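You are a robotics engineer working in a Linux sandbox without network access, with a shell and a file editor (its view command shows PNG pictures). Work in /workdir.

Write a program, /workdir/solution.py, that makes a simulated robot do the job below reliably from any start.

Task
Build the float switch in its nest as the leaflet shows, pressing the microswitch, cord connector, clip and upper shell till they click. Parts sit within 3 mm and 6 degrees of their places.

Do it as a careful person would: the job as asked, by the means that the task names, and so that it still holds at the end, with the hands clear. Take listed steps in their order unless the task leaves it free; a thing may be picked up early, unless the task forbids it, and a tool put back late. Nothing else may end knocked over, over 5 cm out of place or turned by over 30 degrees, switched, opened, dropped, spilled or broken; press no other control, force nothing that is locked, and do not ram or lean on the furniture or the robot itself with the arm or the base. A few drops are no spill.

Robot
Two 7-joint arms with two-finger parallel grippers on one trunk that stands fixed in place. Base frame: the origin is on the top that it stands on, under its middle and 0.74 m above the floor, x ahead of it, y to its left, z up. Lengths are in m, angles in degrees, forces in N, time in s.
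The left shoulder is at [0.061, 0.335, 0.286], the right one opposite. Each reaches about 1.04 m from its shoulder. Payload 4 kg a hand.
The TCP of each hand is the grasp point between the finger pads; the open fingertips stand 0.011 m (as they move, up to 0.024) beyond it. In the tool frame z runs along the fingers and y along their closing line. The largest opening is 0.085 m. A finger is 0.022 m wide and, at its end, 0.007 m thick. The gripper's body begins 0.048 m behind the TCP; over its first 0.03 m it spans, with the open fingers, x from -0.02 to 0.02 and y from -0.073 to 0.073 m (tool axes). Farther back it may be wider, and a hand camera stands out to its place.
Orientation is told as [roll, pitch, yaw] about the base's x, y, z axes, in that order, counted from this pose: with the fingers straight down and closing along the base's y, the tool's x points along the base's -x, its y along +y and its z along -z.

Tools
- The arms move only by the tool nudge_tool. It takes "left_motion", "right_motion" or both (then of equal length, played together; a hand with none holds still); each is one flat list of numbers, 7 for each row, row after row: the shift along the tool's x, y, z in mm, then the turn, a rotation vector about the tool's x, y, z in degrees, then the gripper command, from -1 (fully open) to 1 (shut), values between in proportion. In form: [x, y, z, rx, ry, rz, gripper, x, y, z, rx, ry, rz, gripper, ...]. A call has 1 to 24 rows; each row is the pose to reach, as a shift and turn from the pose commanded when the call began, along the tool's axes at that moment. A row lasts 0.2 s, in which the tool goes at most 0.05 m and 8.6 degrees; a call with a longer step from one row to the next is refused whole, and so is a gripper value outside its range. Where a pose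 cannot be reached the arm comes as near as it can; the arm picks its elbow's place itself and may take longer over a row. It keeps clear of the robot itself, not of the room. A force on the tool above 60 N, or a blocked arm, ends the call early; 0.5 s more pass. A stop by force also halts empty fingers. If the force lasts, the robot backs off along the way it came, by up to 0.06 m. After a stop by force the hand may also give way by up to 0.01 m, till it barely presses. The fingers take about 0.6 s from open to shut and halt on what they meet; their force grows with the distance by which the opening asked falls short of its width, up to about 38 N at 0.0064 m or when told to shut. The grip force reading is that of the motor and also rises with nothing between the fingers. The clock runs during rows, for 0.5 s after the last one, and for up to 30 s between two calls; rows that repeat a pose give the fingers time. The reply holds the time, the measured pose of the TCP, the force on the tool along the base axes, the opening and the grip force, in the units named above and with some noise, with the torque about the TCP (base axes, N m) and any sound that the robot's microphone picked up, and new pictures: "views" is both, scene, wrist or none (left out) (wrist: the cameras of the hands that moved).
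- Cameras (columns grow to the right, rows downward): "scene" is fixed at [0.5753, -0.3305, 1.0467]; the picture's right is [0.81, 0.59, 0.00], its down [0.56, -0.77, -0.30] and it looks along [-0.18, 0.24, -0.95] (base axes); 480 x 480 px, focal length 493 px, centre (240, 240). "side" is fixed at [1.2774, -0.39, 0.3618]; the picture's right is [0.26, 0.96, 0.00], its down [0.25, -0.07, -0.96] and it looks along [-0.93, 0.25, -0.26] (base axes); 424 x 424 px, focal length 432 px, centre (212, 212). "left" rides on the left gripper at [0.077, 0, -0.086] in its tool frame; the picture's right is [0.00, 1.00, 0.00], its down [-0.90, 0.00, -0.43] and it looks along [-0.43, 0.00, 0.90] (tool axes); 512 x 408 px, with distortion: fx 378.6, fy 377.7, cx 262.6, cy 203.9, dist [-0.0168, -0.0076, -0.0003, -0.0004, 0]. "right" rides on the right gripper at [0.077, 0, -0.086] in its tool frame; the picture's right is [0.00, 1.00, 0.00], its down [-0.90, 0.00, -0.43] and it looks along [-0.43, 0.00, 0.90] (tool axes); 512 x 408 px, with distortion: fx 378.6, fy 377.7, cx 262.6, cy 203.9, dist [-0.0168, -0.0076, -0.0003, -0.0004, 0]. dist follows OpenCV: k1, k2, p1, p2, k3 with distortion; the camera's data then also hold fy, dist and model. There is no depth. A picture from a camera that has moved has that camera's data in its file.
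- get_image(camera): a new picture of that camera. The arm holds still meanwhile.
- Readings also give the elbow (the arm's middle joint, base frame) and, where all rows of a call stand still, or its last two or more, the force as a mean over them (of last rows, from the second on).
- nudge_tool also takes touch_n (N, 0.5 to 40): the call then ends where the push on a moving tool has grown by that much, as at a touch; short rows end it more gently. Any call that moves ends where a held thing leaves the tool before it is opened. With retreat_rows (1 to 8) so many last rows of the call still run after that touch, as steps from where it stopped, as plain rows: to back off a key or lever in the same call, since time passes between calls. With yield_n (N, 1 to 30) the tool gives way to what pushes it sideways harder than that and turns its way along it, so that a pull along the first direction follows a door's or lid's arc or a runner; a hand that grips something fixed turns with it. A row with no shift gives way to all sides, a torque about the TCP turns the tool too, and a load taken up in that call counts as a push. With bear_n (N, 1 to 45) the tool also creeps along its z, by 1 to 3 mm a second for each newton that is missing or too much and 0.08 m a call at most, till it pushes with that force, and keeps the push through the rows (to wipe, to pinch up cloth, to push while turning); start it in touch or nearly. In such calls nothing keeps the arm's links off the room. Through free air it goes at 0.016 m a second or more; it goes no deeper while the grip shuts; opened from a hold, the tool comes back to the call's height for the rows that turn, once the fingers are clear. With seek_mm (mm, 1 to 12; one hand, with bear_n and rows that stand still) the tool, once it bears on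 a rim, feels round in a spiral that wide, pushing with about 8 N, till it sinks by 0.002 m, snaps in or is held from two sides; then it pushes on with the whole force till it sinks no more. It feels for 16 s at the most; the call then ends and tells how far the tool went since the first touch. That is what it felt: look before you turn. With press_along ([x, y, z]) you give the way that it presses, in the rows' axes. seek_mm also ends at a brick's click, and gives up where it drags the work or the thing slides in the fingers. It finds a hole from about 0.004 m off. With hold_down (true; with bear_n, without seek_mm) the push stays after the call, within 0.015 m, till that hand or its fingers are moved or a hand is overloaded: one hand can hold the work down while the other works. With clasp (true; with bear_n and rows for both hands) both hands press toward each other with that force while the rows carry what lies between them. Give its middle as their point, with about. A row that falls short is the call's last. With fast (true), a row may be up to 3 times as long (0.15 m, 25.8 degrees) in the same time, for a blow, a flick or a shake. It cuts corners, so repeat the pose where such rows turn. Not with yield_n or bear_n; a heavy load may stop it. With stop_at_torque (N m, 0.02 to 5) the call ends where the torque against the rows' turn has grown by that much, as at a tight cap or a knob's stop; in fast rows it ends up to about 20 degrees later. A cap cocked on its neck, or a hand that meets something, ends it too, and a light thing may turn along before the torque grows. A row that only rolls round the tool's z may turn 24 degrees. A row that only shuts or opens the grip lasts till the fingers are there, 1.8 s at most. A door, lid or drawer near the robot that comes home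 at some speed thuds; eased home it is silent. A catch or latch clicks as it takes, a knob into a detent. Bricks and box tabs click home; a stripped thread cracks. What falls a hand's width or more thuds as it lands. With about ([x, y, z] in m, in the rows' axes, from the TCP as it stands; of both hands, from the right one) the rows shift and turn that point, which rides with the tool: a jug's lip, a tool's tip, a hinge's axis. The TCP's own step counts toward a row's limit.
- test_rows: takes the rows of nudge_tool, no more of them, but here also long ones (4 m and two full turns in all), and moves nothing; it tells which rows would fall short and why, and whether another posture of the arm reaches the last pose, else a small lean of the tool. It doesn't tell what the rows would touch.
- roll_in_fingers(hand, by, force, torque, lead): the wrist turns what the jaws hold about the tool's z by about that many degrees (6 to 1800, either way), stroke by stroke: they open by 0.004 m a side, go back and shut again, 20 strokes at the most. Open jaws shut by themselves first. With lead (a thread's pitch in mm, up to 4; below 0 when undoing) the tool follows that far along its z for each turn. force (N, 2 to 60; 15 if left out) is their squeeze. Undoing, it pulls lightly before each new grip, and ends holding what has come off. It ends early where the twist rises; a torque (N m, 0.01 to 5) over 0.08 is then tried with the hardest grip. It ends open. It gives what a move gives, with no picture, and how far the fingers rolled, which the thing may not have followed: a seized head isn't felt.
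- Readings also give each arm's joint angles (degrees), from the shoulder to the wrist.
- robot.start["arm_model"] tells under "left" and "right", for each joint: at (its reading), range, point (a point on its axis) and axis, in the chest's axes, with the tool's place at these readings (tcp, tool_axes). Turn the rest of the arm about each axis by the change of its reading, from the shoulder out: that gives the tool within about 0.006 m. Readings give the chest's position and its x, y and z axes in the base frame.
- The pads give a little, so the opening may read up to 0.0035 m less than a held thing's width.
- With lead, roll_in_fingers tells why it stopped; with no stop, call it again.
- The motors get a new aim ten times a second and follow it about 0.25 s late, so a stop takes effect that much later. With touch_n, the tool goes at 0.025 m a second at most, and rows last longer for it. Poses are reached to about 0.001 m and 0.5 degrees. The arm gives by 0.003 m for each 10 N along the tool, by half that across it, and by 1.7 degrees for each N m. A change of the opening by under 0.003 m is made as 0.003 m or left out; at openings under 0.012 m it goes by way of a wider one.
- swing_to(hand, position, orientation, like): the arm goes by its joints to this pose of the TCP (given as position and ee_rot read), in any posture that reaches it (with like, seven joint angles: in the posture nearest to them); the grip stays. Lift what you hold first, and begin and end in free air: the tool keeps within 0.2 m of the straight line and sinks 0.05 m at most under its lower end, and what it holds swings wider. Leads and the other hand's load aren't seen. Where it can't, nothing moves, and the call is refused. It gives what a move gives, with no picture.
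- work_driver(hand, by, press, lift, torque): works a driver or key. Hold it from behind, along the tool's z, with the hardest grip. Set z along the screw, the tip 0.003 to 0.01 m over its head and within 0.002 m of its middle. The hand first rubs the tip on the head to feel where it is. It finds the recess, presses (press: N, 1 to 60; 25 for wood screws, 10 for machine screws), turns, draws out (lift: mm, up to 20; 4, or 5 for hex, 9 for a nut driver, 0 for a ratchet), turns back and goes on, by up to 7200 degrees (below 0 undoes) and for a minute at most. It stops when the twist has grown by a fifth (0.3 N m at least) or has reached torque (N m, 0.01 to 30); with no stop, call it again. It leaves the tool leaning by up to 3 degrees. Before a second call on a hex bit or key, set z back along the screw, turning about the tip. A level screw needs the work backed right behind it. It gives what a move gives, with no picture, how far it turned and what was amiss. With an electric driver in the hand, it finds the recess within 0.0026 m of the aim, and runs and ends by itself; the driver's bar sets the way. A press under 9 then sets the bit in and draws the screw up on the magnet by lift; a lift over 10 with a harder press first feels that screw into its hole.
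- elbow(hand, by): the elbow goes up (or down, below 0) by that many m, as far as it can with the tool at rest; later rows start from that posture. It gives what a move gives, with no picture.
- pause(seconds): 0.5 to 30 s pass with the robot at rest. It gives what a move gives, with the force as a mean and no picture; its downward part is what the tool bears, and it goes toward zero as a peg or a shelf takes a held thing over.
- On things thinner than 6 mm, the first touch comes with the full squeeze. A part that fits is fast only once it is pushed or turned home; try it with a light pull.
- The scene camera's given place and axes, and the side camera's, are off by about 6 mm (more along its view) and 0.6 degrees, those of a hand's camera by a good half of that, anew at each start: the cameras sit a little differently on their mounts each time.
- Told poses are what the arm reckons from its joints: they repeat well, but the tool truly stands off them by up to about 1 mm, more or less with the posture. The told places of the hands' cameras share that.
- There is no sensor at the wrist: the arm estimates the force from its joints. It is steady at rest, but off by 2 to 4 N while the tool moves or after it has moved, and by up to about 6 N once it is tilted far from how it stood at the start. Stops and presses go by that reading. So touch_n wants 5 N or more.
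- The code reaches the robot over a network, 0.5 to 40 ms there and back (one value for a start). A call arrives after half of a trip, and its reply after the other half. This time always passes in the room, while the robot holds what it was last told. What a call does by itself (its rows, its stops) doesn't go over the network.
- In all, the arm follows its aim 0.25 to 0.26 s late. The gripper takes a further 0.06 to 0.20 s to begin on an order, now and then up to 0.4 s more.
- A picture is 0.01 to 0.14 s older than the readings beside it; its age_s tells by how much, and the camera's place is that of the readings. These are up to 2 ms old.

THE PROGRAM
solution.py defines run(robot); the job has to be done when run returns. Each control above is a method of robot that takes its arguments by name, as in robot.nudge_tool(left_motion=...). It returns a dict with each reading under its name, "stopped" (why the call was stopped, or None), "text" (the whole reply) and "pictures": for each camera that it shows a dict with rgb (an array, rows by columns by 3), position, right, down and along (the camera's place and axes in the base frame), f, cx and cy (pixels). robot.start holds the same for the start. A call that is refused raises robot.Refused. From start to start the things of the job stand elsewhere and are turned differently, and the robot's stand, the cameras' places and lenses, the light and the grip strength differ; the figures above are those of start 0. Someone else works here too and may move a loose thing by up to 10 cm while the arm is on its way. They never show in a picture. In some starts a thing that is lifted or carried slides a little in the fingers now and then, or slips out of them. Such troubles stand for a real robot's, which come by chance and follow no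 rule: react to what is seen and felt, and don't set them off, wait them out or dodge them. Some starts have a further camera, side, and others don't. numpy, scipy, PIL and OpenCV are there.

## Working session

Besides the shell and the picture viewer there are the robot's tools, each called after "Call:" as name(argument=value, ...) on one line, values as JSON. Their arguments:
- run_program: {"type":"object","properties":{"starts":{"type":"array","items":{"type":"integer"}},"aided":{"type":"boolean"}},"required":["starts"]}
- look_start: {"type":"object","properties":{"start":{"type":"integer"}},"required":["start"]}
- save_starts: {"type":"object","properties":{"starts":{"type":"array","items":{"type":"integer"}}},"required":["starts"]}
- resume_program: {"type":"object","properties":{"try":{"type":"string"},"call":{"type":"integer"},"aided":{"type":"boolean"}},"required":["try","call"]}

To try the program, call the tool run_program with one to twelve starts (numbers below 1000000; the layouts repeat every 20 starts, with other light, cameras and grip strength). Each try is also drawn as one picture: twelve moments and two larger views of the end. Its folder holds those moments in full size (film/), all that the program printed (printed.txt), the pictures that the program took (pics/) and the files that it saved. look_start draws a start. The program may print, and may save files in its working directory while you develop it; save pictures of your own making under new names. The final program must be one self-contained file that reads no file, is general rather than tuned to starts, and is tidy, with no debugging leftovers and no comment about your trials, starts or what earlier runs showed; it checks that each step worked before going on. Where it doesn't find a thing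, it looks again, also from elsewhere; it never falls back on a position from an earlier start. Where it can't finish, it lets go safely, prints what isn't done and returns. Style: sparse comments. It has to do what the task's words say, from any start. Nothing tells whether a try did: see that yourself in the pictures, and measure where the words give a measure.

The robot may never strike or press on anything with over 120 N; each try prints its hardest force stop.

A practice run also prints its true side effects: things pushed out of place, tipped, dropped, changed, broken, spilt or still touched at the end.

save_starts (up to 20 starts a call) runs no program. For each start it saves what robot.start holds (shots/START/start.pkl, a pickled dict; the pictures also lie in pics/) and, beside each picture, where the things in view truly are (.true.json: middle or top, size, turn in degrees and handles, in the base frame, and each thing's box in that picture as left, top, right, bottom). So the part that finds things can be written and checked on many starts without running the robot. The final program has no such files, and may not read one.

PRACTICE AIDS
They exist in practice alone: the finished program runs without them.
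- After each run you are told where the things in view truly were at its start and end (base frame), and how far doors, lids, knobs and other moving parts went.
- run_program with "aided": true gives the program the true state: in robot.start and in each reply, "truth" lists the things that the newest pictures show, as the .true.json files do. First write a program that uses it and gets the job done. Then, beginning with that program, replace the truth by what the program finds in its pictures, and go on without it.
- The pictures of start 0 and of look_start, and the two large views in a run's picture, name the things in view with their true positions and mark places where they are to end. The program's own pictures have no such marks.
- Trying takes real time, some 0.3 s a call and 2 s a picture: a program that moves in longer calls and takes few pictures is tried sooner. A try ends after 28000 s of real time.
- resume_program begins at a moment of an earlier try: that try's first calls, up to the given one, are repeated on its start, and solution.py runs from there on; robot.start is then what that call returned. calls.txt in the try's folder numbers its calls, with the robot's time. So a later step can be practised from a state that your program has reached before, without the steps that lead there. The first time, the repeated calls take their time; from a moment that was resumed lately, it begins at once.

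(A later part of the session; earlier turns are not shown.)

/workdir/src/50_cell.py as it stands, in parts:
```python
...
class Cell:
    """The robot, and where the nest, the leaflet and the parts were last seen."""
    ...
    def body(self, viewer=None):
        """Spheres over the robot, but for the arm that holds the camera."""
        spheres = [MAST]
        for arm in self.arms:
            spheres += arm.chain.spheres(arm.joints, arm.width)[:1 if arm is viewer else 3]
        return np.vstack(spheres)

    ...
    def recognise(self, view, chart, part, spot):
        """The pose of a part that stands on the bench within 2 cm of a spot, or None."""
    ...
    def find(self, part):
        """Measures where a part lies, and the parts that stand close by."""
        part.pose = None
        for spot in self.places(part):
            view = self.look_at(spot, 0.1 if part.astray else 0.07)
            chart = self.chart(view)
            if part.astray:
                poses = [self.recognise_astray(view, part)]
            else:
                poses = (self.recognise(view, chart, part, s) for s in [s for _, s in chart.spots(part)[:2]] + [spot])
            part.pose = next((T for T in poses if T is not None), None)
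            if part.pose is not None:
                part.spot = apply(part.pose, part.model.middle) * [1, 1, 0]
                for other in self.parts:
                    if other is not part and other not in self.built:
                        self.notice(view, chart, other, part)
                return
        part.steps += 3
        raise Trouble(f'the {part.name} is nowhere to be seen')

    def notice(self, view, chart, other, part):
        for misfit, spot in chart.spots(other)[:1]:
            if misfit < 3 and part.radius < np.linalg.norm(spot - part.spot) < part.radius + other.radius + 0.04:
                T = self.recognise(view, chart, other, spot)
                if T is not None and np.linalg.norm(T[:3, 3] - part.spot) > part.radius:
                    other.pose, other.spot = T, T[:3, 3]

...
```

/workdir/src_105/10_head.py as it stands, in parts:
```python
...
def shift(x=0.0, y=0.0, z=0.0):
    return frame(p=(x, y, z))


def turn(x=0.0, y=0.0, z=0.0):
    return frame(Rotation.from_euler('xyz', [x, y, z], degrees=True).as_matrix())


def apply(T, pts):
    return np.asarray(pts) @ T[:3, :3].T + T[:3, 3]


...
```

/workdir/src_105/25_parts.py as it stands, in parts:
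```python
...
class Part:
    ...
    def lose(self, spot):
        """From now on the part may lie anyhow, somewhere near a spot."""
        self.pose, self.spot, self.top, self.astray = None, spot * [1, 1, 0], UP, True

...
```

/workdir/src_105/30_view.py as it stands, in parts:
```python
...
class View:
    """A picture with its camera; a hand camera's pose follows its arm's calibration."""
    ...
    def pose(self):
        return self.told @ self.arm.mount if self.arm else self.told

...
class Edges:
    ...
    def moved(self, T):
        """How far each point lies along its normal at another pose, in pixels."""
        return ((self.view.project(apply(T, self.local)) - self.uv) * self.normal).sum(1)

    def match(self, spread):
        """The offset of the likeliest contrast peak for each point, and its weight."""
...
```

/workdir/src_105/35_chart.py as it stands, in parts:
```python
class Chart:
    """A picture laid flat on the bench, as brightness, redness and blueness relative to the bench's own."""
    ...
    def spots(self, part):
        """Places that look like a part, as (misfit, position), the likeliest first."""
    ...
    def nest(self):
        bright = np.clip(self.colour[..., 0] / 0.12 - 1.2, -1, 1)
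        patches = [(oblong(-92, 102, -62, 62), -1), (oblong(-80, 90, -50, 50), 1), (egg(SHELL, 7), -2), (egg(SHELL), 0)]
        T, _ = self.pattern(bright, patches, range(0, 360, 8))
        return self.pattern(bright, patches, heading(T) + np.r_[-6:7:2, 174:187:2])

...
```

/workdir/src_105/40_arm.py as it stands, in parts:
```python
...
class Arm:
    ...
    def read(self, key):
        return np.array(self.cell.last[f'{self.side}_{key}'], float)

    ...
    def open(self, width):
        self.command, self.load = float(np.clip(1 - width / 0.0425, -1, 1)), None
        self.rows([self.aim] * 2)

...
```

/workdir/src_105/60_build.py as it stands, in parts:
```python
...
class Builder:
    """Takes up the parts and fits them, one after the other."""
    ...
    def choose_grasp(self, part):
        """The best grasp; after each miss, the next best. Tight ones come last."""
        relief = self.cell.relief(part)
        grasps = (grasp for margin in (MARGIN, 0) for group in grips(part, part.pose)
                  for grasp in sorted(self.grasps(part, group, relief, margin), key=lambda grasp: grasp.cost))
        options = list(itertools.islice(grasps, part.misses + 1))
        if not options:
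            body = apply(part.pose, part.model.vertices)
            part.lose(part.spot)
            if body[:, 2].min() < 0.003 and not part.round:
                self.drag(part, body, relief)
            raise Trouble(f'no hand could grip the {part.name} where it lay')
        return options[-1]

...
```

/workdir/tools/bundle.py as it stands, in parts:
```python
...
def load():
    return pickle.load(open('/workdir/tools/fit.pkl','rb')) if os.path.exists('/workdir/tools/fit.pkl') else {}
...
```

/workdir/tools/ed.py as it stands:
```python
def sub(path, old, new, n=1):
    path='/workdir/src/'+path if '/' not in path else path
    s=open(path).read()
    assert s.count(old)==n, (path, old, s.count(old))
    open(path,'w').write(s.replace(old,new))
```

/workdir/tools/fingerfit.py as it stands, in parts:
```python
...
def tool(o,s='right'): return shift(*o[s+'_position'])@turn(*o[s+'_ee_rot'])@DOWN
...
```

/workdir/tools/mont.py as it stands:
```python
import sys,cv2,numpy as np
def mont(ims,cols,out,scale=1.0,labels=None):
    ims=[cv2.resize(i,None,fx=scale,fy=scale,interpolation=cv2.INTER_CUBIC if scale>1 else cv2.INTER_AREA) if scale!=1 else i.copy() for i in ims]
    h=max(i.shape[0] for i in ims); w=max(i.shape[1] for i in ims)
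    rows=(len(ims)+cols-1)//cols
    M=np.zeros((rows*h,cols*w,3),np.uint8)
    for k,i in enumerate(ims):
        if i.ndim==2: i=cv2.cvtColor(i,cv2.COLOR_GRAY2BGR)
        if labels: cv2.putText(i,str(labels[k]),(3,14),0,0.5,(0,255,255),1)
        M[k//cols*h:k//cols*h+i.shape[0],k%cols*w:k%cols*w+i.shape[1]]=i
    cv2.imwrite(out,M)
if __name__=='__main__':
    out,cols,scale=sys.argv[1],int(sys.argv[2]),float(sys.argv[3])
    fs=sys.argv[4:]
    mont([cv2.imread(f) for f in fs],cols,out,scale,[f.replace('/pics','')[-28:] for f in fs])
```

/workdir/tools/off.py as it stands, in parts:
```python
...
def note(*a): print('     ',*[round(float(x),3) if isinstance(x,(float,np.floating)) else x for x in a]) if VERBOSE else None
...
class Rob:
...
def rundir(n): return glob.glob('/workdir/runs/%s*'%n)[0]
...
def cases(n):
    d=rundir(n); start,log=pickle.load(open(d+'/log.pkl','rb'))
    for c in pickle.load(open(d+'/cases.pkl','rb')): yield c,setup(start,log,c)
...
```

```bash
cd /workdir && cat tools/off.py; cat tools/dragcov.py; cat tools/t_mc3.py | head -50
```

```text
# offline harness for the astray cases of a run
import sys,pickle,glob,time,os
sys.path.insert(0,'/workdir/tools')
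from mont import mont
src=''.join(open(f).read() for f in sorted(glob.glob('/workdir/'+os.environ.get('SRC','src')+'/*.py')))
exec(compile(src,'src','exec'))
exec('def draw'+open('/workdir/tools/lib.py').read().split('def draw')[1])
np.set_printoptions(precision=3,suppress=True,linewidth=170)
def note(*a): print('     ',*[round(float(x),3) if isinstance(x,(float,np.floating)) else x for x in a]) if VERBOSE else None
VERBOSE=True
def pose_text(T): return '(%.1f %.1f %.1f | %.1f %.1f %.1f)' % (*T[:3, 3] * 1000, *Rotation.from_matrix(T[:3, :3]).as_euler('xyz', degrees=True))
def truth_world(p): return ''
def truth_text(c,p): return ''
def trace(*a): pass
class Rob:
    class Refused(Exception): pass
def rundir(n): return glob.glob('/workdir/runs/%s*'%n)[0]
def setup(start,log,case):
    r=Rob(); r.start=start; r.log=[]; b=Builder(r); cell=b.cell
    cell.nest,cell.leaflet=case['nest'],case['leaflet']; cell.surveyed=cell.nest
    for p in cell.parts: p.pose,p.spot=case['parts'][p.name]
    cell.built=[p for n in case['built'] for p in cell.parts if p.name==n]
    arm=next(a for a in cell.arms if a.side==case['side']); arm.mount=case['mount']
    def view(i):
        cell.last=next(o for _,_,o in log[i::-1] if 'left_width' in o)
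        return View(log[i][2]['pictures'][arm.side],arm)
    second=view(case['second']); first=view(case['first'])
    cell.look_at=lambda *a,**k: second
    return b,cell,next(p for p in cell.parts if p.name==case['part']),first,second
def cases(n):
    d=rundir(n); start,log=pickle.load(open(d+'/log.pkl','rb'))
    for c in pickle.load(open(d+'/cases.pkl','rb')): yield c,setup(start,log,c)
def sheet(ims,path='/workdir/view/a.png',n=4,size=300):
    ims=[cv2.resize(i,(size,size),interpolation=cv2.INTER_AREA) for i in ims]
    while len(ims)%n: ims.append(np.zeros((size,size,3),np.uint8))
    cv2.imwrite(path,np.vstack([np.hstack(ims[i:i+n]) for i in range(0,len(ims),n)]))
class FakeArm:
    def __init__(s,p): s.width,s.mount,s.side,s.stray,s.cell,s.lift=p['width'],p['mount'],p['side'],np.eye(4),None,0.0
def mkview(p): return View(p['pic'],FakeArm(p))
def dataset(name): return pickle.load(open('/workdir/view/set_%s.pkl'%name.replace(' ','_'),'rb'))
PARTS={p.name:p for p in leaflet_parts()}
import sys; sys.argv,args=sys.argv[:1],sys.argv[1:]
exec(open('/workdir/tools/off.py').read()); VERBOSE=False
start,log=pickle.load(open(rundir('100_start220')+'/log.pkl','rb'))
r=Rob(); r.start=start; r.log=[]; b=Builder(r); cell=b.cell
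cell.last=next(o for _,_,o in log[::-1] if 'left_width' in o)
cell.nest=shift(0.45,-0.1); cell.leaflet=shift(0.43,0.19)
rng=np.random.default_rng(int(args[0]))
feet=[(np.zeros(2),0.052),(cell.arms[0].chain.foot,0.048)]
for name in args[1:]:
    part=next(p for p in cell.parts if p.name.endswith(name))
    for k in range(14):
        foot,rad=feet[k%7>4]
        a=np.radians(rng.uniform(-110,110) if k%7<5 else rng.uniform(-20,130)); want=rng.uniform(0.002,0.03); yaw=0 if part.round else rng.uniform(0,360)
        for d in np.arange(0.05,0.2,0.001):
            pose=shift(*(foot+d*np.array([np.cos(a),np.sin(a)])))@turn(z=yaw)
            body=apply(pose,part.model.vertices)
            if np.linalg.norm(body[:,:2]-foot,axis=1).min()-rad>want and np.linalg.norm(apply(pose,part.model.middle)[:2]-foot)>rad+0.015: break
        part.pose,part.spot=pose,apply(pose,part.model.middle)*[1,1,0]
        relief=cell.relief(part); t=time.time()
        g=next((g for margin in (MARGIN,0) for group in grips(part,pose) for g in b.grasps(part,group,relief,margin)),None)
        t1=time.time(); txt='grasp %s'%(g.grip.tilt,) if g else 'NONE'
        if not g:
            d_=next(b.drags(part,body,relief),None)
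            txt+=' -> NO DRAG' if d_ is None else ' -> drag %s lean %.0f pull %s'%(d_[0].side,lean(d_[3][0]@DOWN),np.round(d_[4][:2]*1000))
        print(part.name,'at',np.round(part.spot[:2]*1000),'yaw %.0f gap %.0f'%(yaw,want*1000),txt,'%.0fs %.0fs'%(t1-t,time.time()-t1),flush=True)
    part.pose=part.spot=None
exec(open('/workdir/tools/t_mc.py').read().split("if __name__=='__main__':\n    S")[0])
R=[(117,'microswitch',[0.0965,-0.0065],52,'NONE',0)]+[r for r in pickle.load(open('/tmp/mc.pkl','rb')) if r[4]=='NONE']
TILTS = sorted(itertools.product(range(-56, 57, 8), range(-18, 19, 6)), key=lambda t: abs(t[0]) + 2.5 * abs(t[1]))
def two(r):
    b,cell=scene(1017 if r[0]==117 else r[0]); k=[p.name for p in cell.parts].index(r[1]); part=cell.parts[k]
    for p in cell.parts:
        if p.pose is None: p.pose=cell.nest
    ready(cell,k); part.pose=shift(*r[2])@turn(z=r[3]); part.spot=part.pose[:3,3]; relief=cell.relief(part); best=[]; nh=0
    for group in grips(part,part.pose):
        for grip in group:
            for hold,opening,_ in b.holds(grip,relief):
                nh+=1
                for arm in cell.arms:
                    for sw in (0,40,-40):
                        Ts=b.column(grip.pose@grip.stand@hold)
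                        qs=[arm.chain.solve(T,sw) for T in Ts]
                        if qs[1] is None: continue
                        c=[None if q is None else round(arm.clearance(q,opening)/MM,1) for q in qs]
                        best.append((c[1],c[0],grip.tilt,round(grip.width/MM),arm.side,sw))
    best.sort(key=lambda x:-x[0]); both=sorted([x for x in best if x[1] is not None],key=lambda x:-min(x[:2]))
    return r[:4],nh,best[:1],both[:1]
with mp.Pool(2) as p:
    for x in p.map(two,R,1): print(str(x).replace('np.float64',''))
```

```bash
cd /workdir && head -40 runs/121_start247/notes.txt | cut -c1-200; head -40 runs/120_start247/calls.txt | awk '{printf "%s %s %s; ", $1,$2,$4}'; echo; head -40 runs/121_start247/calls.txt | awk '{printf "%s %s %s; ", $1,$2,$4}'; cat runs/120_start247/pics/071_right.json; cat src/35_chart.py
```

```text
nest (294.0 -53.5 0.0 | 0.0 0.0 -90.0) 0.86
leaflet (534.0 -77.5 0.0 | 0.0 0.0 -86.0) 0.908
mount left [ 2.6442 -0.2908  0.0984] [ 0.1376  0.0146 -0.0251] 0.662
mount left [ 2.5234 -0.1108  0.7   ] [0.1862 0.087  0.0072] 0.646
mount left [ 2.6492 -0.6605 -0.0132] [-0.0191  0.044   0.033 ] 0.689
mount left [ 2.6495 -0.0821  1.1266] [ 0.1652  0.0143 -0.0054] 0.677
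nest (300.1 -53.1 0.8 | 0.1 -0.0 -90.1) 0.597 [0.6, 0.27] left
spot lower shell [0.1611 0.0511 0.    ] [0.2, 14.1, 15.7]
spot microswitch [0.0956 0.1343 0.    ] [0.1, 4.8, 5.4]
spot cord connector [ 0.3863 -0.2378  0.    ] [0.1, 3.1, 6.1]
spot ball cage [ 0.1683 -0.0458  0.    ] [0.3, 2.8, 3.8]
spot striker [ 0.1867 -0.1106  0.    ] [0.3, 12.7, 13.2]
spot steel ball [0.4249 0.0385 0.    ] [1.0, 3.0, 3.3]
spot clip [ 0.1208 -0.1722  0.    ] [0.1]
spot upper shell [ 0.4365 -0.0813  0.    ] [0.2]
mount right [0.1126 0.5656 3.04  ] [0.0941 0.058  0.1516] 0.607
mount right [0.1158 0.4096 2.7796] [0.0253 0.0578 0.1506] 0.62
mount right [0.2739 0.6621 3.076 ] [ 0.1404 -0.0063  0.2528] 0.614
mount right [0.1333 0.7776 3.0346] [0.23   0.0492 0.1784] 0.653
nest (299.0 -53.5 -0.4 | 0.0 -0.0 -90.2) 0.734 [0.73, 0.31] right
===== lower shell 35.4 26
recognise lower shell 0.657 (163.3 48.8 -0.5 | -0.0 -0.0 21.7) colour 1.134
recognise microswitch 0.688 (97.6 133.1 -0.1 | 0.0 0.0 -166.4) colour 7.362
recognise cord connector 0.336 (102.9 131.2 -0.0 | -0.0 0.0 111.5) colour 10.94
recognise ball cage 0.47 (169.0 -44.3 0.0 | -0.0 0.0 34.8) colour 0.02
grasp (8, 0) False right width 0.052 lie 0.0
track (163.4 48.7 -0.2 | -0.0 -0.0 21.8) 0.695
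track (163.5 48.6 -0.4 | -0.0 -0.1 21.9) 0.659
gripped (163.6 48.6 -0.2 | -0.0 -0.3 22.3) 0.614 width 0.052 in hand (0.2 0.2 -0.3 | 0.0 -0.2 0.3)
set down at (278.0 114.4 0.0 | 0.0 0.0 -90.2)
===== lower shell 67.4 41
nest moved (0.2 0.4 0.0 | 0.0 -0.0 0.1) 0.95
built lower shell (-0.0 -0.0 0.0 | 0.0 0.0 0.0) 0.0 TRUE c(-169.7 -20.7 1.0) yaw 0 tilt 0 z [0.0, 0.017]
askew (1.5 -3.8 4.2 | -20.0 -20.0 -20.0) 0.0
guesses lower shell [8.92, 8.78, 7.43, 6.73, 6.66, 6.41, 6.39, 6.24]
astray lower shell score 26.988 share 0.689 [278.9 115.3   7.5] yaw -89.967 lean 0.044 TRUE c(279.0 116.0 9.0) yaw -90.0 tilt 0 z [0.0, 0.017]
astray took 3.678 views 43 45
grasp (0, 0) True right width 0.052 lie None
track (278.6 114.5 -0.9 | -0.0 -0.0 -89.9) 0.652
track (278.7 114.7 -0.4 | -0.0 -0.0 -90.0) 0.635
1 1.6 nudge_tool; 2 2.8 nudge_tool; 3 6.4 swing_to; 4 8.6 swing_to; 5 8.6 get_image; 6 13.6 swing_to; 7 15.0 nudge_tool; 8 15.0 get_image; 9 16.3 nudge_tool; 10 16.4 get_image; 11 17.8 nudge_tool; 12 17.9 get_image; 13 19.2 nudge_tool; 14 19.2 get_image; 15 19.4 get_image; 16 24.4 swing_to; 17 30.5 swing_to; 18 31.6 nudge_tool; 19 31.7 get_image; 20 33.2 nudge_tool; 21 33.3 get_image; 22 34.6 nudge_tool; 23 34.6 get_image; 24 35.9 nudge_tool; 25 35.9 get_image; 26 36.1 get_image; 27 40.7 swing_to; 28 40.8 get_image; 29 44.0 swing_to; 30 45.4 nudge_tool; 31 45.4 get_image; 32 48.2 nudge_tool; 33 48.3 get_image; 34 50.9 nudge_tool; 35 52.8 nudge_tool; 36 52.8 get_image; 37 54.2 nudge_tool; 38 60.3 swing_to; 39 63.2 nudge_tool; 40 66.9 nudge_tool; 
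1 1.6 nudge_tool; 2 2.7 nudge_tool; 3 6.4 swing_to; 4 8.4 swing_to; 5 8.5 get_image; 6 13.4 swing_to; 7 14.8 nudge_tool; 8 14.8 get_image; 9 16.1 nudge_tool; 10 16.2 get_image; 11 17.5 nudge_tool; 12 17.5 get_image; 13 18.8 nudge_tool; 14 18.8 get_image; 15 19.0 get_image; 16 24.0 swing_to; 17 30.1 swing_to; 18 31.2 nudge_tool; 19 31.3 get_image; 20 32.6 nudge_tool; 21 32.6 get_image; 22 33.9 nudge_tool; 23 33.9 get_image; 24 35.4 nudge_tool; 25 35.5 get_image; 26 35.6 get_image; 27 40.2 swing_to; 28 40.3 get_image; 29 43.6 swing_to; 30 44.9 nudge_tool; 31 44.9 get_image; 32 47.8 nudge_tool; 33 47.8 get_image; 34 50.5 nudge_tool; 35 52.3 nudge_tool; 36 52.4 get_image; 37 53.8 nudge_tool; 38 59.8 swing_to; 39 62.8 nudge_tool; 40 66.3 nudge_tool; {"position": [0.2996, 0.0477, 0.1747], "right": [1.0, -0.0051, 0.0003], "down": [-0.0047, -0.9009, 0.4341], "along": [-0.0019, -0.4341, -0.9009], "f": 378.6, "cx": 262.6, "cy": 203.9, "fy": 377.7, "dist": [-0.0168, -0.0076, -0.0003, -0.0004, 0], "model": "radial", "age_s": 0.049}class Chart:
    """A picture laid flat on the bench, as brightness, redness and blueness relative to the bench's own."""
    CELL = 0.002

    def __init__(self, view, spheres, faces=()):
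        corners = view.ground(oblong(0, view.size[0], 0, view.size[1]))[:, :2]
        self.origin = np.clip(corners.min(0), (-0.25, -0.9), (1.0, 0.6))
        far = np.clip(corners.max(0), self.origin + 0.05, (1.1, 0.7))
        x, y = np.meshgrid(*(np.arange(a, b, self.CELL) for a, b in zip(self.origin, far)))
        pts = np.dstack([x, y, np.full(x.shape, 0.009)])
        uv = view.project(pts.reshape(-1, 3)).reshape(*x.shape, 2)
        self.known = view.inside(uv, 2) & (view.sample(view.covered(spheres, faces), uv) == 0)
        coarse = self.CELL * view.f[0] / max(view.pose[2, 3], 0.05)
        rgb = cv2.GaussianBlur(view.rgb, (0, 0), 0.45 * coarse) if coarse > 1.5 else view.rgb
        colour = log_colour(view.sample(rgb, uv))
        bench = bench_colour(colour[self.known])
        plain = self.known & (np.linalg.norm((colour - bench) * [0.08, 1, 1], axis=2) < 0.05)
        self.colour = colour - bench - self.mean(colour - bench, plain, 0.018, 0.02)
        self.odd = np.clip(np.linalg.norm(self.colour * [0.25, 1, 1], axis=2) / 0.05 - 1, 0, 1)
        self.pts, self.bench = pts, bench

    def mean(self, image, where, size, floor=1e-3):
        w = where.astype(np.float32)
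        total, weight = (cv2.GaussianBlur(m, (0, 0), size / self.CELL) for m in (image * w[..., None], w))
        return total / (weight + floor)[..., None]

    def band(self, image, inner, outer):
        """The mean of an image over a ring round each cell, and how much of that ring is in sight."""
        n = int(outer / self.CELL) + 1
        r = np.hypot(*np.mgrid[-n:n + 1, -n:n + 1]) * self.CELL
        kernel = ((r >= inner) & (r <= outer)).astype(np.float32)
        w = self.known.astype(np.float32)[..., None]
        sums = cv2.filter2D(np.dstack([np.atleast_3d(image) * w, w]), -1, kernel / kernel.sum(),
                            borderType=cv2.BORDER_CONSTANT)
        return sums[..., :-1] / (sums[..., -1:] + 1e-3), sums[..., -1]

    def mismatch(self, part, spot):
        """How far the colour at a spot is from a part's."""
        near = self.known & (np.linalg.norm(self.pts[..., :2] - spot[:2], axis=2) < part.core)
        return float(part.mismatch(self.colour[near].mean(0))) if near.any() else math.inf

    def spots(self, part):
        """Places that look like a part, as (misfit, position), the likeliest first."""
        core, seen = self.band(self.colour, 0, part.core)
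        around, seen_around = self.band(self.odd, part.radius + 0.004, part.radius + 0.01)
        misfit = part.mismatch(core) + (4 * around[..., 0]) ** 2 + 6 * (1 - seen) + 2 * (1 - seen_around)
        misfit = cv2.GaussianBlur(np.where(seen > 0.3, misfit, 50).astype(np.float32), (0, 0), 0.6)
        lowest = (misfit == ndimage.minimum_filter(misfit, int(2 * part.radius / self.CELL) + 7)) & (misfit < 16)
        found = []
        for row, column in zip(*np.nonzero(lowest)):
            n = int(part.radius / self.CELL)
            near = np.s_[max(row - n, 0):row + n + 1, max(column - n, 0):column + n + 1]
            w = np.exp((misfit[row, column] - misfit[near]) / 3)
            found.append((float(misfit[row, column]), np.tensordot(w, self.pts[near]) / w.sum() * [1, 1, 0]))
        return sorted(found, key=lambda spot: spot[0])

    def pattern(self, image, patches, yaws, allowed=lambda pts, yaw: True):
        """Where weighted polygons (mm) best match an image: a pose and a score."""
        image = cv2.blur((image * self.known).astype(np.float32), (2, 2))[::2, ::2]
        pts, cell = self.pts[::2, ::2], 2 * self.CELL / MM
        n = int(max(np.linalg.norm(p, axis=1).max() for p, _ in patches) / cell) + 1
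        best = (np.eye(4), -1.0)
        for yaw in yaws:
            kernel = np.zeros((4 * (2 * n + 1),) * 2, np.float32)
            for polygon, weight in patches:
                corners = 4 * (polygon @ turn(z=yaw)[:2, :2].T / cell + n) + 1.5
                cv2.fillPoly(kernel, [np.round(corners).astype(np.int32)], weight)
            kernel = cv2.resize(kernel, (2 * n + 1,) * 2, interpolation=cv2.INTER_AREA)
            score = cv2.filter2D(image, -1, kernel / np.abs(kernel).sum(), borderType=cv2.BORDER_CONSTANT)
            score = score * allowed(pts, yaw)
            if score.max() > best[1]:
                x, y, _ = pts.reshape(-1, 3)[score.argmax()]
                best = (shift(x, y) @ turn(z=yaw), float(score.max()))
        return best

    def nest(self):
        bright = np.clip(self.colour[..., 0] / 0.12 - 1.2, -1, 1)
        patches = [(oblong(-92, 102, -62, 62), -1), (oblong(-80, 90, -50, 50), 1), (egg(SHELL, 7), -2), (egg(SHELL), 0)]
        T, _ = self.pattern(bright, patches, range(0, 360, 8))
        return self.pattern(bright, patches, heading(T) + np.r_[-6:7:2, 174:187:2])

    def leaflet(self, nest):
        """The middle of the leaflet's foot, with +y toward its back. Paper is bright and has dark marks on it."""
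        blank = cv2.morphologyEx(self.colour, cv2.MORPH_CLOSE, np.ones((5, 5)))
        marks = self.mean(np.clip((blank - self.colour) / 0.1 - 0.5, 0, 1), self.known & (blank[..., 0] > 0.25), 0.025)
        paper = np.clip(np.minimum(self.colour / 0.12 - 0.2, marks / 0.025)[..., 0], 0, 2)
        patches = [(oblong(-230, 230, -25, 15), -1), (oblong(-210, 210, 0, 15), 1.7)]

        def faces_nest(pts, yaw):
            across, depth = np.moveaxis((pts - nest[:3, 3]) @ turn(z=yaw)[:3, :2], 2, 0)
            return (0.06 < depth) & (depth < 0.45) & (np.abs(across) < 0.35)

        T, _ = self.pattern(paper, patches, range(0, 360, 4), faces_nest)
        return self.pattern(paper, patches, heading(T) + np.arange(-3, 4), faces_nest)
```

```bash
cd /workdir && cat > tools/t_247.py <<'E'
exec(open('/workdir/tools/off.py').read())
import json
from PIL import Image
start,log=pickle.load(open(rundir('121')+'/log.pkl','rb')); c=pickle.load(open(rundir('121')+'/cases.pkl','rb'))[0]
r=Rob(); r.start=start; r.log=[]; b=Builder(r); cell=b.cell
cell.nest=cell.surveyed=c['nest']; cell.leaflet=c['leaflet']; arm=cell.arms[0]; arm.mount=c['mount']
cell.last=log[26][2] if 'left_width' in log[26][2] else log[25][2]
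shell,switch,conn=cell.parts[:3]
for n in sys.argv[1:]:
    p=json.load(open('runs/120_start247/pics/%s_right.json'%n)); p['rgb']=np.array(Image.open('runs/120_start247/pics/%s_right.png'%n))
    v=View(p,arm); ch=Chart(v,[],[]); print(n,np.round(v.tool[:3,3],3))
    for other in (switch,conn):
        for m,s in ch.spots(other)[:1]:
            print('  ',other.name,'spot',round(m,1),s,cell.recognise(v,ch,other,s) is not None)
E
python3 tools/t_247.py 033 053 056 060 076 079; grep -n "nudge\|swing\|image" runs/120_start247/calls.txt | sed -n 27,29p
```

```text
033 [0.161 0.051 0.09 ]
      recognise microswitch 0.683 (97.8 132.9 -0.1 | 0.0 0.0 -167.0) colour 7.644
   microswitch spot 1.2 [0.104 0.132 0.   ] True
      recognise cord connector 0.445 (101.9 130.7 0.1 | -0.0 -0.0 104.2) colour 5.78
   cord connector spot 1.9 [0.097 0.128 0.   ] True
053 [0.279 0.103 0.119]
      recognise microswitch 0.361 (372.5 186.3 0.0 | 0.0 -0.0 -28.3) colour 1.489
   microswitch spot 4.6 [0.374 0.182 0.   ] False
      recognise cord connector 0.301 (368.4 186.7 -0.0 | -0.0 -0.0 71.5) colour 0.663
   cord connector spot 3.4 [0.358 0.165 0.   ] False
056 [0.291 0.113 0.119]
      recognise microswitch 0.634 (99.3 132.9 -0.0 | 0.0 -0.0 -165.3) colour 1.145
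   microswitch spot 6.2 [0.123 0.135 0.   ] True
      recognise cord connector 0.289 (345.1 18.4 0.0 | -0.0 -0.0 -93.5) colour 21.683
   cord connector spot 7.1 [0.35  0.028 0.   ] False
060 [0.279 0.138 0.114]
      recognise microswitch 0.335 (374.0 55.2 0.0 | -0.0 0.0 28.4) colour 1.284
   microswitch spot 4.5 [0.373 0.06  0.   ] False
      recognise cord connector 0.303 (374.3 55.1 -0.0 | -0.0 -0.0 110.4) colour 2.316
   cord connector spot 3.9 [0.359 0.077 0.   ] False
076 [ 0.299 -0.017  0.12 ]
      recognise microswitch 0.302 (152.5 -57.1 -0.0 | -0.0 0.0 61.1) colour 2.618
   microswitch spot 4.6 [ 0.156 -0.054  0.   ] False
      recognise cord connector 0.341 (393.4 -98.7 -0.0 | -0.0 0.0 -72.9) colour 28.92
   cord connector spot 4.4 [ 0.371 -0.078  0.   ] False
079 [ 0.293 -0.053  0.073]
      recognise microswitch 0.4 (250.8 13.5 -0.0 | -0.0 -0.0 63.8) colour 4.19
   microswitch spot 6.6 [0.252 0.017 0.   ] True
      recognise cord connector 0.325 (243.8 16.8 -0.0 | 0.0 0.0 -5.3) colour 26.859
   cord connector spot 7.1 [0.258 0.021 0.   ] False
27:27 40.7 s swing_to
28:28 40.8 s get_image
29:29 44.0 s swing_to
```

```bash
cd /workdir && cat > tools/recstat.py <<'E'
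import glob,re,numpy as np,sys,collections
S=collections.defaultdict(list)
for d in sorted(glob.glob('/workdir/runs/*')):
    n=int(d.split('/')[-1].split('_')[0])
    if n<39: continue
    try: L=open(d+'/notes.txt').read().splitlines()
    except Exception: continue
    part=''; first={}; rec=[]
    for l in L:
        if l.startswith('====='): part=l[6:].rsplit(' ',2)[0]
        m=re.match(r'gripped \((\S+) (\S+)',l)
        if m: first.setdefault(part,np.array([float(m[1]),float(m[2])]))
        m=re.match(r'spot (.*?) \[\s*(\S+)\s+(\S+)',l)
        if m: first[m[1]+'_s']=np.array([float(m[2]),float(m[3])])*1000
        m=re.match(r'recognise (.*?) (\S+) \((\S+) (\S+) .*colour (\S+)',l)
        if m and m[1]!=part: rec.append((m[1],float(m[2]),np.array([float(m[3]),float(m[4])]),float(m[5])))
    for name,s,p,c in rec:
        if name in first:
            ok=min(np.linalg.norm(p-first[name]),np.linalg.norm(p-first.get(name+'_s',first[name])))<12
            S[name,ok].append((s,c,d[-12:]))
for k in sorted(S):
    v=sorted(S[k]); a=np.array([x[0] for x in v])
    print(k,len(v),np.percentile(a,[0,5,50,95,100]).round(2), [] if k[1] else [x for x in v if x[0]>(0.15 if 'steel' in k[0] else 0.33)][-6:])
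E
python3 tools/recstat.py
```

```text
Traceback (most recent call last):
  File "/workdir/tools/recstat.py", line 14, in <module>
    if m: first[m[1]+'_s']=np.array([float(m[2]),float(m[3])])*1000
                                     ~~~~~^^^^^^
ValueError: could not convert string to float: '2.8,'
```

```bash
cd /workdir && sed -i 's/r.spot (.\*?) \\\[\\s\*(\\S+)\\s+(\\S+)./r"spot ([a-z ]*?) \\[\\s*(\\S+)\\s+(\\S+)"/' tools/recstat.py && sed -i 's/(\[a-z \]\*?)/([a-z ]*?)/' tools/recstat.py && grep -n "spot" tools/recstat.py && python3 tools/recstat.py
```

```text
13:        m=re.match(r"spot ([a-z ]*?) \[\s*(\S+)\s+(\S+)",l)
('ball cage', np.False_) 1 [0.38 0.38 0.38 0.38 0.38] [(0.375, 2.13, '098_start196')]
('ball cage', np.True_) 35 [0.47 0.59 0.74 0.86 0.9 ] []
('clip', np.True_) 29 [0.51 0.53 0.66 0.79 0.81] []
('cord connector', np.False_) 10 [0.3  0.3  0.33 0.38 0.39] [(0.332, 4.996, '042_start108'), (0.336, 10.94, '121_start247'), (0.345, 5.724, '041_start108'), (0.369, 5.167, '043_start108'), (0.378, 9.476, '100_start222'), (0.388, 7.219, '056_start148')]
('cord connector', np.True_) 25 [0.42 0.43 0.55 0.67 0.8 ] []
('microswitch', np.False_) 2 [0.34 0.36 0.57 0.77 0.8 ] [(0.335, 11.568, '046_start133'), (0.796, 0.489, '087_start188')]
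('microswitch', np.True_) 28 [0.58 0.64 0.74 0.82 0.84] []
('steel ball', np.False_) 8 [0.19 0.19 0.22 0.32 0.32] [(0.217, 1.368, '056_start139'), (0.221, 4.493, '087_start184'), (0.221, 28.415, '064_start167'), (0.247, 0.954, '/040_start99'), (0.307, 1.61, '070_start179'), (0.325, 5.92, '041_start107')]
('steel ball', np.True_) 27 [0.45 0.5  0.57 0.65 0.66] []
('striker', np.True_) 51 [0.53 0.6  0.73 0.83 0.86] []
('upper shell', np.False_) 14 [0.2  0.21 0.44 0.68 0.69] [(0.465, 3.66, '046_start133'), (0.487, 3.211, '098_start199'), (0.49, 2.797, '/040_start93'), (0.492, 2.485, '099_start213'), (0.677, 0.251, '070_start175'), (0.694, 0.211, '106_start175')]
('upper shell', np.True_) 59 [0.29 0.34 0.86 0.96 0.97] []
```

```bash
cd /workdir && python3 - <<'E'
exec(open('tools/ed.py').read())
sub('50_cell.py', '''                part.spot = apply(part.pose, part.model.middle) * [1, 1, 0]
                for other in self.parts:
                    if other is not part and other not in self.built:
                        self.notice(view, chart, other, part)
                return
''', '''                part.spot = apply(part.pose, part.model.middle) * [1, 1, 0]
                self.forget(part, part.core)
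                for other in self.rest(part):
                    self.notice(view, chart, other, part)
                return
''')
sub('50_cell.py', '''    def notice(self, view, chart, other, part):
''', '''    def rest(self, part):
        return [other for other in self.parts if other is not part and other not in self.built]

    def forget(self, part, within):
        """Drops the places of other parts that were seen near a part; they may have been mistaken or moved."""
        for other in self.rest(part):
            if other.spot is not None and np.linalg.norm(other.spot - part.spot) < within + other.core:
                note('NOTE forget', other.name)  # dbg
                other.pose = other.spot = None

    def notice(self, view, chart, other, part):
''')
sub('60_build.py', '''            part.lose(part.spot)
            if body[:, 2].min() < 0.003 and not part.round:
''', '''            part.lose(part.spot)
            self.cell.forget(part, part.radius + 0.03)
            if body[:, 2].min() < 0.003 and not part.round:
''')
E
sed -i 's/def rest(self, part):/def others(self, part):/; s/self\.rest(part)/self.others(part)/' src/50_cell.py
python3 - <<'E'
exec(open('/workdir/tools/ed.py').read())
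sub('50_cell.py','''    def others(self, part):
        return''','''    def others(self, part):
        """The other parts that are still to be fitted."""
        return''')
E
cat > tools/x_ghost.py <<'E'

_find=Cell.find
def _ghost_find(cell,part):
    if part.name=='microswitch' and not hasattr(cell,'ghosted'):
        cell.ghosted=True
        conn,ball=cell.parts[2],cell.parts[5]
        if cell.nest[1,3]>-0.06:
            conn.pose=shift(*part.spot)@shift(0.004,-0.002)@turn(z=104); conn.spot=conn.pose[:3,3]
        else:
            up=cell.parts[7]; up.pose=shift(*part.spot)@shift(0.03,0); up.spot=up.pose[:3,3]
    return _find(cell,part)
Cell.find=_ghost_find
E
awk 'length>120 && !/# dbg/' src/*.py; python3 tools/build.py tools/x_ghost.py
```

```text
2093 lines
```

Call:
run_program(starts=[247,241], aided=true)

```text
start 247: the program ran to its end; ended at 527 s after 313 calls; force stops 0; side effects: none; picture: runs/122_start247/film.png
truly, at the start (base frame, m): lower shell middle [0.163, 0.049, 0.009], turned 22.0 degrees; ball cage middle [0.17, -0.044, 0.008], turned 35.0 degrees; striker middle [0.189, -0.11, 0.01], turned 60.0 degrees; steel ball middle [0.422, 0.036, 0.01], turned 55.0 degrees; microswitch middle [0.099, 0.134, 0.005], turned -166.0 degrees; cord connector middle [0.385, -0.237, 0.008], turned -70.0 degrees; cage clip middle [0.121, -0.172, 0.008], turned 24.0 degrees; upper shell middle [0.435, -0.084, 0.014], turned -114.0 degrees; leaflet middle [0.639, -0.073, 0.133], turned -87.0 degrees
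truly, at the end (base frame, m): lower shell middle [0.3, -0.052, 0.017], turned -90.0 degrees; ball cage middle [0.3, -0.035, 0.02], turned -90.0 degrees; striker middle [0.3, -0.056, 0.025], turned -90.0 degrees; steel ball middle [0.3, -0.032, 0.024], turned 45.0 degrees; microswitch middle [0.3, -0.075, 0.023], turned -90.0 degrees; cord connector middle [0.3, -0.11, 0.022], turned -90.0 degrees; cage clip middle [0.3, -0.035, 0.032], turned 90.0 degrees; upper shell middle [0.3, -0.052, 0.032], turned -89.0 degrees
The float switch is built.
END sim time 526.9 calls 313 real 537

start 241: the program ran to its end; ended at 411 s after 251 calls; force stops 0; side effects: none; picture: runs/122_start241/film.png
truly, at the start (base frame, m): lower shell middle [0.41, 0.081, 0.009], turned 147.0 degrees; ball cage middle [0.294, -0.182, 0.008], turned 87.0 degrees; striker middle [0.281, -0.077, 0.01], turned 38.0 degrees; steel ball middle [0.616, -0.081, 0.01], turned -126.0 degrees; microswitch middle [0.184, -0.176, 0.005], turned 151.0 degrees; cord connector middle [0.528, 0.001, 0.008], turned -111.0 degrees; cage clip middle [0.734, -0.087, 0.008], turned 59.0 degrees; upper shell middle [0.399, -0.247, 0.014], turned 166.0 degrees; leaflet middle [0.417, 0.258, 0.133], turned 3.0 degrees
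truly, at the end (base frame, m): lower shell middle [0.452, -0.1, 0.017], turned 0.0 degrees; ball cage middle [0.434, -0.1, 0.02], turned 0.0 degrees; striker middle [0.455, -0.1, 0.025], turned 0.0 degrees; steel ball middle [0.431, -0.1, 0.024], turned -127.0 degrees; microswitch middle [0.474, -0.1, 0.023], turned 0.0 degrees; cord connector middle [0.51, -0.1, 0.022], turned 0.0 degrees; cage clip middle [0.434, -0.1, 0.032], turned 180.0 degrees; upper shell middle [0.452, -0.1, 0.032], turned 0.0 degrees
Trouble: no hand could grip the microswitch where it lay
The float switch is built.
END sim time 410.9 calls 251 real 387
```

```bash
cd /workdir && python3 tools/rep.py 122 122 30 | cut -c1-180; cp -r src src_122; grep -n "spot" src/*.py | grep -v "# dbg" | cut -c1-170
```

```text
## 122_start241 DONE snaps 4 ['END sim time 410.9 calls 251 real 387']
    microswitch : NOTE forget upper shell
    microswitch : TROUBLE Trouble('no hand could grip the microswitch where it lay') 89.6 51
    microswitch : astray microswitch score 12.449 share 0.679 [ 182.9 -175.1    4.6] yaw 151.541 lean 179.872 TRUE c(184.0 -176.0 5.0) yaw 151.0 tilt 0 z [0.0, 0.011]
## 122_start247 DONE snaps 4 ['END sim time 526.9 calls 313 real 537']
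    lower shell : grasp (8, 0) False right width 0.052 lie 0.0
    lower shell : set down at (278.0 114.4 0.0 | 0.0 0.0 -90.2)
    lower shell : astray lower shell score 26.795 share 0.686 [278.7 115.7   7.9] yaw -90.056 lean 0.024 TRUE c(279.0 117.0 9.0) yaw -90.0 tilt 0 z [0.0, 0.017]
    microswitch : NOTE forget cord connector
    microswitch : SLID (1.6 0.0 -2.1 | 0.0 -3.0 -0.1) kept 0.447 free 0.657 px 1.637 TRUE c(20.9 0.9 57.1) yaw 0 tilt 0 z [0.06, 0.07]
    microswitch : SLID (-1.2 -0.2 2.4 | -0.0 -0.9 0.2) kept 0.449 free 0.65 px 1.452 TRUE c(19.0 0.8 22.3) yaw 0 tilt 3 z [0.025, 0.036]
    microswitch : down (-0.9 -0.3 7.8 | -0.0 -0.8 0.1) [-1.9  1.3  0. ] proud 7.922
    cord connector : astray cord connector score 3.843 share 0.307 [ 260.4 -183.6   14.7] yaw 126.714 lean 89.994 TRUE c(385.0 -237.0 8.0) yaw -70.0 tilt 0 z [0.0, 0.016]
    cord connector : astray cord connector score 5.989 share 0.412 [ 385.2 -237.3    7.9] yaw -69.849 lean 0.008 TRUE c(385.0 -237.0 8.0) yaw -70.0 tilt 0 z [0.0, 0.016]
    striker : SLID (-0.4 -0.1 -0.3 | -0.0 2.7 -0.1) kept 0.437 free 0.645 px 1.409 TRUE c(4.1 -0.0 53.6) yaw 0 tilt 0 z [0.051, 0.071]
    clip : SLID (-0.1 -0.0 -3.8 | 0.0 1.0 -0.0) kept 0.251 free 0.603 px 8.273 TRUE c(-18.2 0.8 61.1) yaw -179 tilt 0 z [0.061, 0.077]
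    upper shell : SLID (0.6 -0.1 1.7 | -0.0 -4.8 -0.1) kept 0.509 free 0.849 px 2.068 TRUE c(-2.1 0.1 29.0) yaw 0 tilt 4 z [0.019, 0.055]
    upper shell : down (0.4 -0.3 5.3 | -0.3 -4.6 -0.1) [-0.2  1.3  1.5] proud 9.246
    upper shell : SLID (0.8 -0.0 1.6 | -0.0 -4.5 -0.1) kept 0.475 free 0.8 px 1.809 TRUE c(-1.0 -0.2 28.9) yaw 0 tilt 4 z [0.019, 0.055]
    upper shell : down (0.7 -0.2 4.9 | 0.1 -4.3 -0.2) [ 1.6 -0.1  2.5] proud 8.599
src/25_parts.py:92:        self.pose, self.spot, self.top = None, None, UP
src/25_parts.py:95:    def lose(self, spot):
src/25_parts.py:96:        """From now on the part may lie anyhow, somewhere near a spot."""
src/25_parts.py:97:        self.pose, self.spot, self.top, self.astray = None, spot * [1, 1, 0], UP, True
src/30_view.py:126:            spots = self.uv[:, None] + self.offsets[None, :, None] * self.normal[:, None]
src/30_view.py:127:            profile = np.mean([view.sample(view.features, spots + k * tangent[:, None])
src/35_chart.py:37:    def mismatch(self, part, spot):
src/35_chart.py:38:        """How far the colour at a spot is from a part's."""
src/35_chart.py:39:        near = self.known & (np.linalg.norm(self.pts[..., :2] - spot[:2], axis=2) < part.core)
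src/35_chart.py:42:    def spots(self, part):
src/35_chart.py:55:        return sorted(found, key=lambda spot: spot[0])
src/50_cell.py:72:            elif part is not leave and part.spot is not None:
src/50_cell.py:74:                faces.append(Model([drum]).faces(shift(*part.spot)))
src/50_cell.py:122:    def look_at(self, spot, height=0.07, after=None, arms=None):
src/50_cell.py:126:            out = unit(np.r_[spot[:2] - arm.chain.foot, 0])
src/50_cell.py:128:                tip = shift(*spot * [1, 1, 0] - back * out + (height + extra) * UP)
src/50_cell.py:195:            spots = sorted((spot for chart in self.charts for spot in chart.spots(part)), key=lambda spot: spot[0])
src/50_cell.py:196:            part.spot = next((spot for misfit, spot in spots if misfit < 2), None)
src/50_cell.py:281:    def recognise(self, view, chart, part, spot):
src/50_cell.py:282:        """The pose of a part that stands on the bench within 2 cm of a spot, or None."""
src/50_cell.py:285:        for _, T in ranked(matches(view, part.model, [shift(*spot[:2]) @ turn(z=yaw) for yaw in yaws], 0.02)):
src/50_cell.py:297:        if part.spot is not None:
src/50_cell.py:298:            yield part.spot
src/50_cell.py:301:                spots = self.chart(view).spots(part)
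src/50_cell.py:302:                yield from [spot for misfit, spot in spots[:3] if misfit < limit + 4 * (len(spots) == 1)]
src/50_cell.py:309:        for spot in self.places(part):
src/50_cell.py:310:            view = self.look_at(spot, 0.1 if part.astray else 0.07)
src/50_cell.py:315:                poses = (self.recognise(view, chart, part, s) for s in [s for _, s in chart.spots(part)[:2]] + [spot])
src/50_cell.py:318:                part.spot = apply(part.pose, part.model.middle) * [1, 1, 0]
src/50_cell.py:333:            if other.spot is not None and np.linalg.norm(other.spot - part.spot) < within + other.core:
src/50_cell.py:335:                other.pose = other.spot = None
src/50_cell.py:338:        for misfit, spot in chart.spots(other)[:1]:
src/50_cell.py:339:            if misfit < 3 and part.radius < np.linalg.norm(spot - part.spot) < part.radius + other.radius + 0.04:
src/50_cell.py:340:                T = self.recognise(view, chart, other, spot)
src/50_cell.py:341:                if T is not None and np.linalg.norm(T[:3, 3] - part.spot) > part.radius:
src/50_cell.py:342:                    other.pose, other.spot = T, T[:3, 3]
src/50_cell.py:348:        spots = [spot for _, spot in chart.spots(part)[:3]] + list(over_nest[view.inside(view.project(over_nest), 20)])
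src/50_cell.py:349:        hits = [hit for spot in spots
src/50_cell.py:350:                for hit in matches(view, part.model, [shift(*spot) @ T for T in part.lies()], 0.025)]
src/50_cell.py:357:        taken = any(np.linalg.norm((middle - other.spot)[:2]) < other.radius + 0.004
src/50_cell.py:358:                    for other in self.parts if other is not part and other.spot is not None)
src/60_build.py:137:            part.lose(part.spot)
src/60_build.py:147:        outward = part.spot - self.cell.nest[:3, 3]
src/60_build.py:149:            before, after = (np.linalg.norm(feet - p[:2], axis=1).min() for p in (part.spot, part.spot + pull))
src/60_build.py:162:            tool = shift(*part.spot - tips[tips[:, 2] < tips[:, 2].min() + MM].mean(0)) @ tool
src/60_build.py:181:            part.spot = part.spot + pull
src/60_build.py:202:            part.lose(part.spot)
src/60_build.py:213:        part.pose, part.spot, part.loose = None, None, part.press is not None
src/60_build.py:229:            for spot in chart.pts[::12, ::12][((odd[..., 0] < 0.01) & (seen > 0.98))[::12, ::12]] * [1, 1, 0]:
src/60_build.py:230:                around = level(np.vstack([circle(*spot[:2], r) for r in np.linspace(0.01, part.radius + 0.025, 5)]), 0)
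src/60_build.py:231:                if (np.linalg.norm(spot - cell.nest[:3, 3]) < 0.3 and not relief.under(around).any()
src/60_build.py:232:                        and all(np.linalg.norm(spot - used) > berth for used, berth in self.shunned)):
src/60_build.py:233:                    yield spot
src/60_build.py:240:        spots = sorted(self.free_places(part, relief),
src/60_build.py:242:        for lie, limit, spot, yaw in itertools.product(lies, (1.5, 4, math.inf), spots[:120], (0, 180, 90, 270)):
src/60_build.py:243:            pose = shift(*spot) @ turn(z=heading(cell.nest) + yaw) @ lie
src/60_build.py:256:        spot = apply(pose, part.model.middle) * [1, 1, 0]
src/60_build.py:257:        self.shunned.append((spot, 0.06))
src/60_build.py:268:        self.shunned[-1] = spot, 0.015
src/60_build.py:270:        part.spot, part.top, part.astray = spot, pose[:3, 2], early or load.lie is not None
src/60_build.py:369:        part.spot, part.astray = part.pose[:3, 3] * [1, 1, 0], True
src/60_build.py:398:            in_nest = np.linalg.norm(part.spot - cell.nest[:3, 3]) < 0.06
```

```bash
cd /workdir && awk '/^===== cord/{p=1} /^===== ball cage/{p=0} p' runs/122_start247/notes.txt | head -40 | cut -c1-170; ls runs/122_start247/pics/*.png | sed 's/.*\///' | tr '\n' ' ' | cut -c500-1500
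```

```text
===== cord connector 161.3 103
recognise cord connector 0.391 (385.2 -236.5 0.0 | 0.0 -0.0 -69.1) colour 0.336
recognise cord connector 0.245 (341.2 -131.7 0.0 | -0.0 -0.0 -89.6) colour inf
recognise cord connector 0.39 (385.2 -236.4 0.0 | 0.0 -0.0 -69.1) colour 0.336
recognise cord connector 0.367 (385.4 -236.5 0.1 | -0.0 -0.0 -69.2) colour 0.317
recognise cord connector 0.263 (344.0 -135.6 -0.0 | 0.0 0.0 92.0) colour 4.136
recognise cord connector 0.369 (385.4 -236.5 0.1 | -0.0 -0.0 -69.2) colour 0.317
recognise cord connector 0.366 (385.3 -236.5 0.0 | 0.0 -0.0 -69.6) colour 0.371
recognise cord connector 0.199 (345.9 -131.2 0.0 | -0.0 0.0 56.4) colour 3.44
recognise cord connector 0.371 (385.3 -236.5 0.0 | 0.0 -0.0 -69.3) colour 0.371
recognise cord connector 0.37 (384.5 -237.6 -0.0 | 0.0 0.0 -69.4) colour 0.235
recognise cord connector 0.264 (267.8 -196.7 -0.0 | -0.0 -0.0 133.3) colour 22.607
recognise cord connector 0.37 (384.2 -237.8 -0.0 | 0.0 0.0 -71.2) colour 0.207
nest moved (-0.1 0.7 0.3 | -0.0 -0.0 0.0) 0.70 / lower shell (-0.2 0.1 -0.0 | -0.0 -0.0 0.4) 0.65
built cord connector (-0.3 -0.4 -0.0 | -0.1 0.4 -0.3) 0.216 TRUE c(182.8 85.4 0.1) yaw 20 tilt 0 z [0.0, 0.016]
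askew (2.9 2.7 4.3 | 21.2 18.2 -10.3) 0.25
guesses cord connector [3.6, 3.59, 3.55, 3.53, 3.52, 3.52, 3.5, 3.5]
astray cord connector score 3.843 share 0.307 [ 260.4 -183.6   14.7] yaw 126.714 lean 89.994 TRUE c(385.0 -237.0 8.0) yaw -70.0 tilt 0 z [0.0, 0.016]
astray took 17.974 views 131 133
nest moved (-0.4 0.6 0.0 | 0.0 -0.0 0.1) 0.37 / lower shell (-0.2 0.1 -0.0 | 0.0 0.0 0.4) 0.00
built cord connector (0.0 0.0 0.0 | 0.0 0.0 -0.0) 0.0 TRUE c(182.8 85.4 0.1) yaw 20 tilt 0 z [0.0, 0.016]
askew (1.6 -3.2 3.7 | -20.0 -20.0 -20.0) 0.0
guesses cord connector [3.06, 2.98, 2.85, 2.63, 2.6, 2.6, 2.55, 2.55]
astray cord connector score 5.989 share 0.412 [ 385.2 -237.3    7.9] yaw -69.849 lean 0.008 TRUE c(385.0 -237.0 8.0) yaw -70.0 tilt 0 z [0.0, 0.016]
print [0.19162068413022026, 0.013072167519269318, 0, 0]
astray took 15.052 views 137 139
grasp (0, 0) True left width 0.016 lie None
track (385.3 -237.0 -0.1 | 0.0 -0.0 -69.6) 0.544
track (385.0 -236.9 -0.2 | 0.0 -0.0 -69.9) 0.653
gripped (384.7 -237.1 -0.3 | -0.0 -0.2 -70.0) 0.634 width 0.016 in hand (0.1 -0.0 0.3 | 0.1 0.0 0.0)
in hand (-0.1 0.0 -0.1 | 0.0 0.0 -0.0) kept 0.682 free 0.684 px 0.091 0.016
in hand (-0.2 0.0 -0.2 | -0.0 0.4 0.0) kept 0.667 free 0.682 px 0.11 0.016
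nest moved (-0.2 0.1 0.1 | 0.0 0.0 0.1) 0.70 / lower shell (-0.1 0.2 0.0 | -0.0 0.0 0.2) 0.53
hover error (0.3 -0.5 46.8 | 0.0 -0.2 0.1)
in hand (-0.2 0.0 -0.0 | -0.0 0.8 -0.1) kept 0.602 free 0.606 px 0.251 0.016
nest moved (-0.4 -0.1 -0.2 | -0.0 0.0 -0.1) 0.71 / lower shell (-0.1 0.3 0.0 | 0.0 0.0 0.2) 0.16
hover error (-0.8 -0.4 16.8 | -0.0 -0.2 0.1)
in hand (0.7 0.0 1.0 | -0.0 0.9 -0.1) kept 0.536 free 0.613 px 0.639 0.016
down (0.3 0.1 1.2 | -0.0 -0.1 0.1) [0.1 0.2 4.5] proud 1.267
nest moved (0.1 -0.0 0.1 | 0.0 0.0 0.0) 0.72 / lower shell (-0.4 0.1 0.0 | 0.0 0.0 0.2) 0.61
3_right.png 106_right.png 108_right.png 111_right.png 115_right.png 127_scene.png 129_left.png 131_left.png 134_left.png 136_left.png 138_left.png 142_left.png 145_right.png 149_right.png 151_right.png 153_right.png 156_right.png 158_right.png 161_right.png 164_scene.png 166_left.png 168_left.png 172_left.png 174_left.png 177_left.png 179_left.png 181_left.png 184_left.png 187_left.png 190_left.png 200_left.png 204_left.png 206_left.png 209_left.png 211_left.png 213_left.png 216_left.png 219_left.png 222_left.png 224_left.png 227_left.png 230_left.png 233_left.png 235_left.png 237_left.png 239_left.png 243_left.png 246_left.png 248_left.png 251_left.png 253_left.png 256_left.png 258_left.png 260_left.png 263_left.png 266_left.png 269_left.png 271_left.png 274_left.png 276_left.png 279_left.png 282_left.png 284_left.png 286_left.png 289_left.png 292_left.png 305_left.png 308_left.png 310_left.png 313_left.png 315_left.png 318_left.png 320_left.png 324_left.png 326_left.png 328_left.png 3
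```

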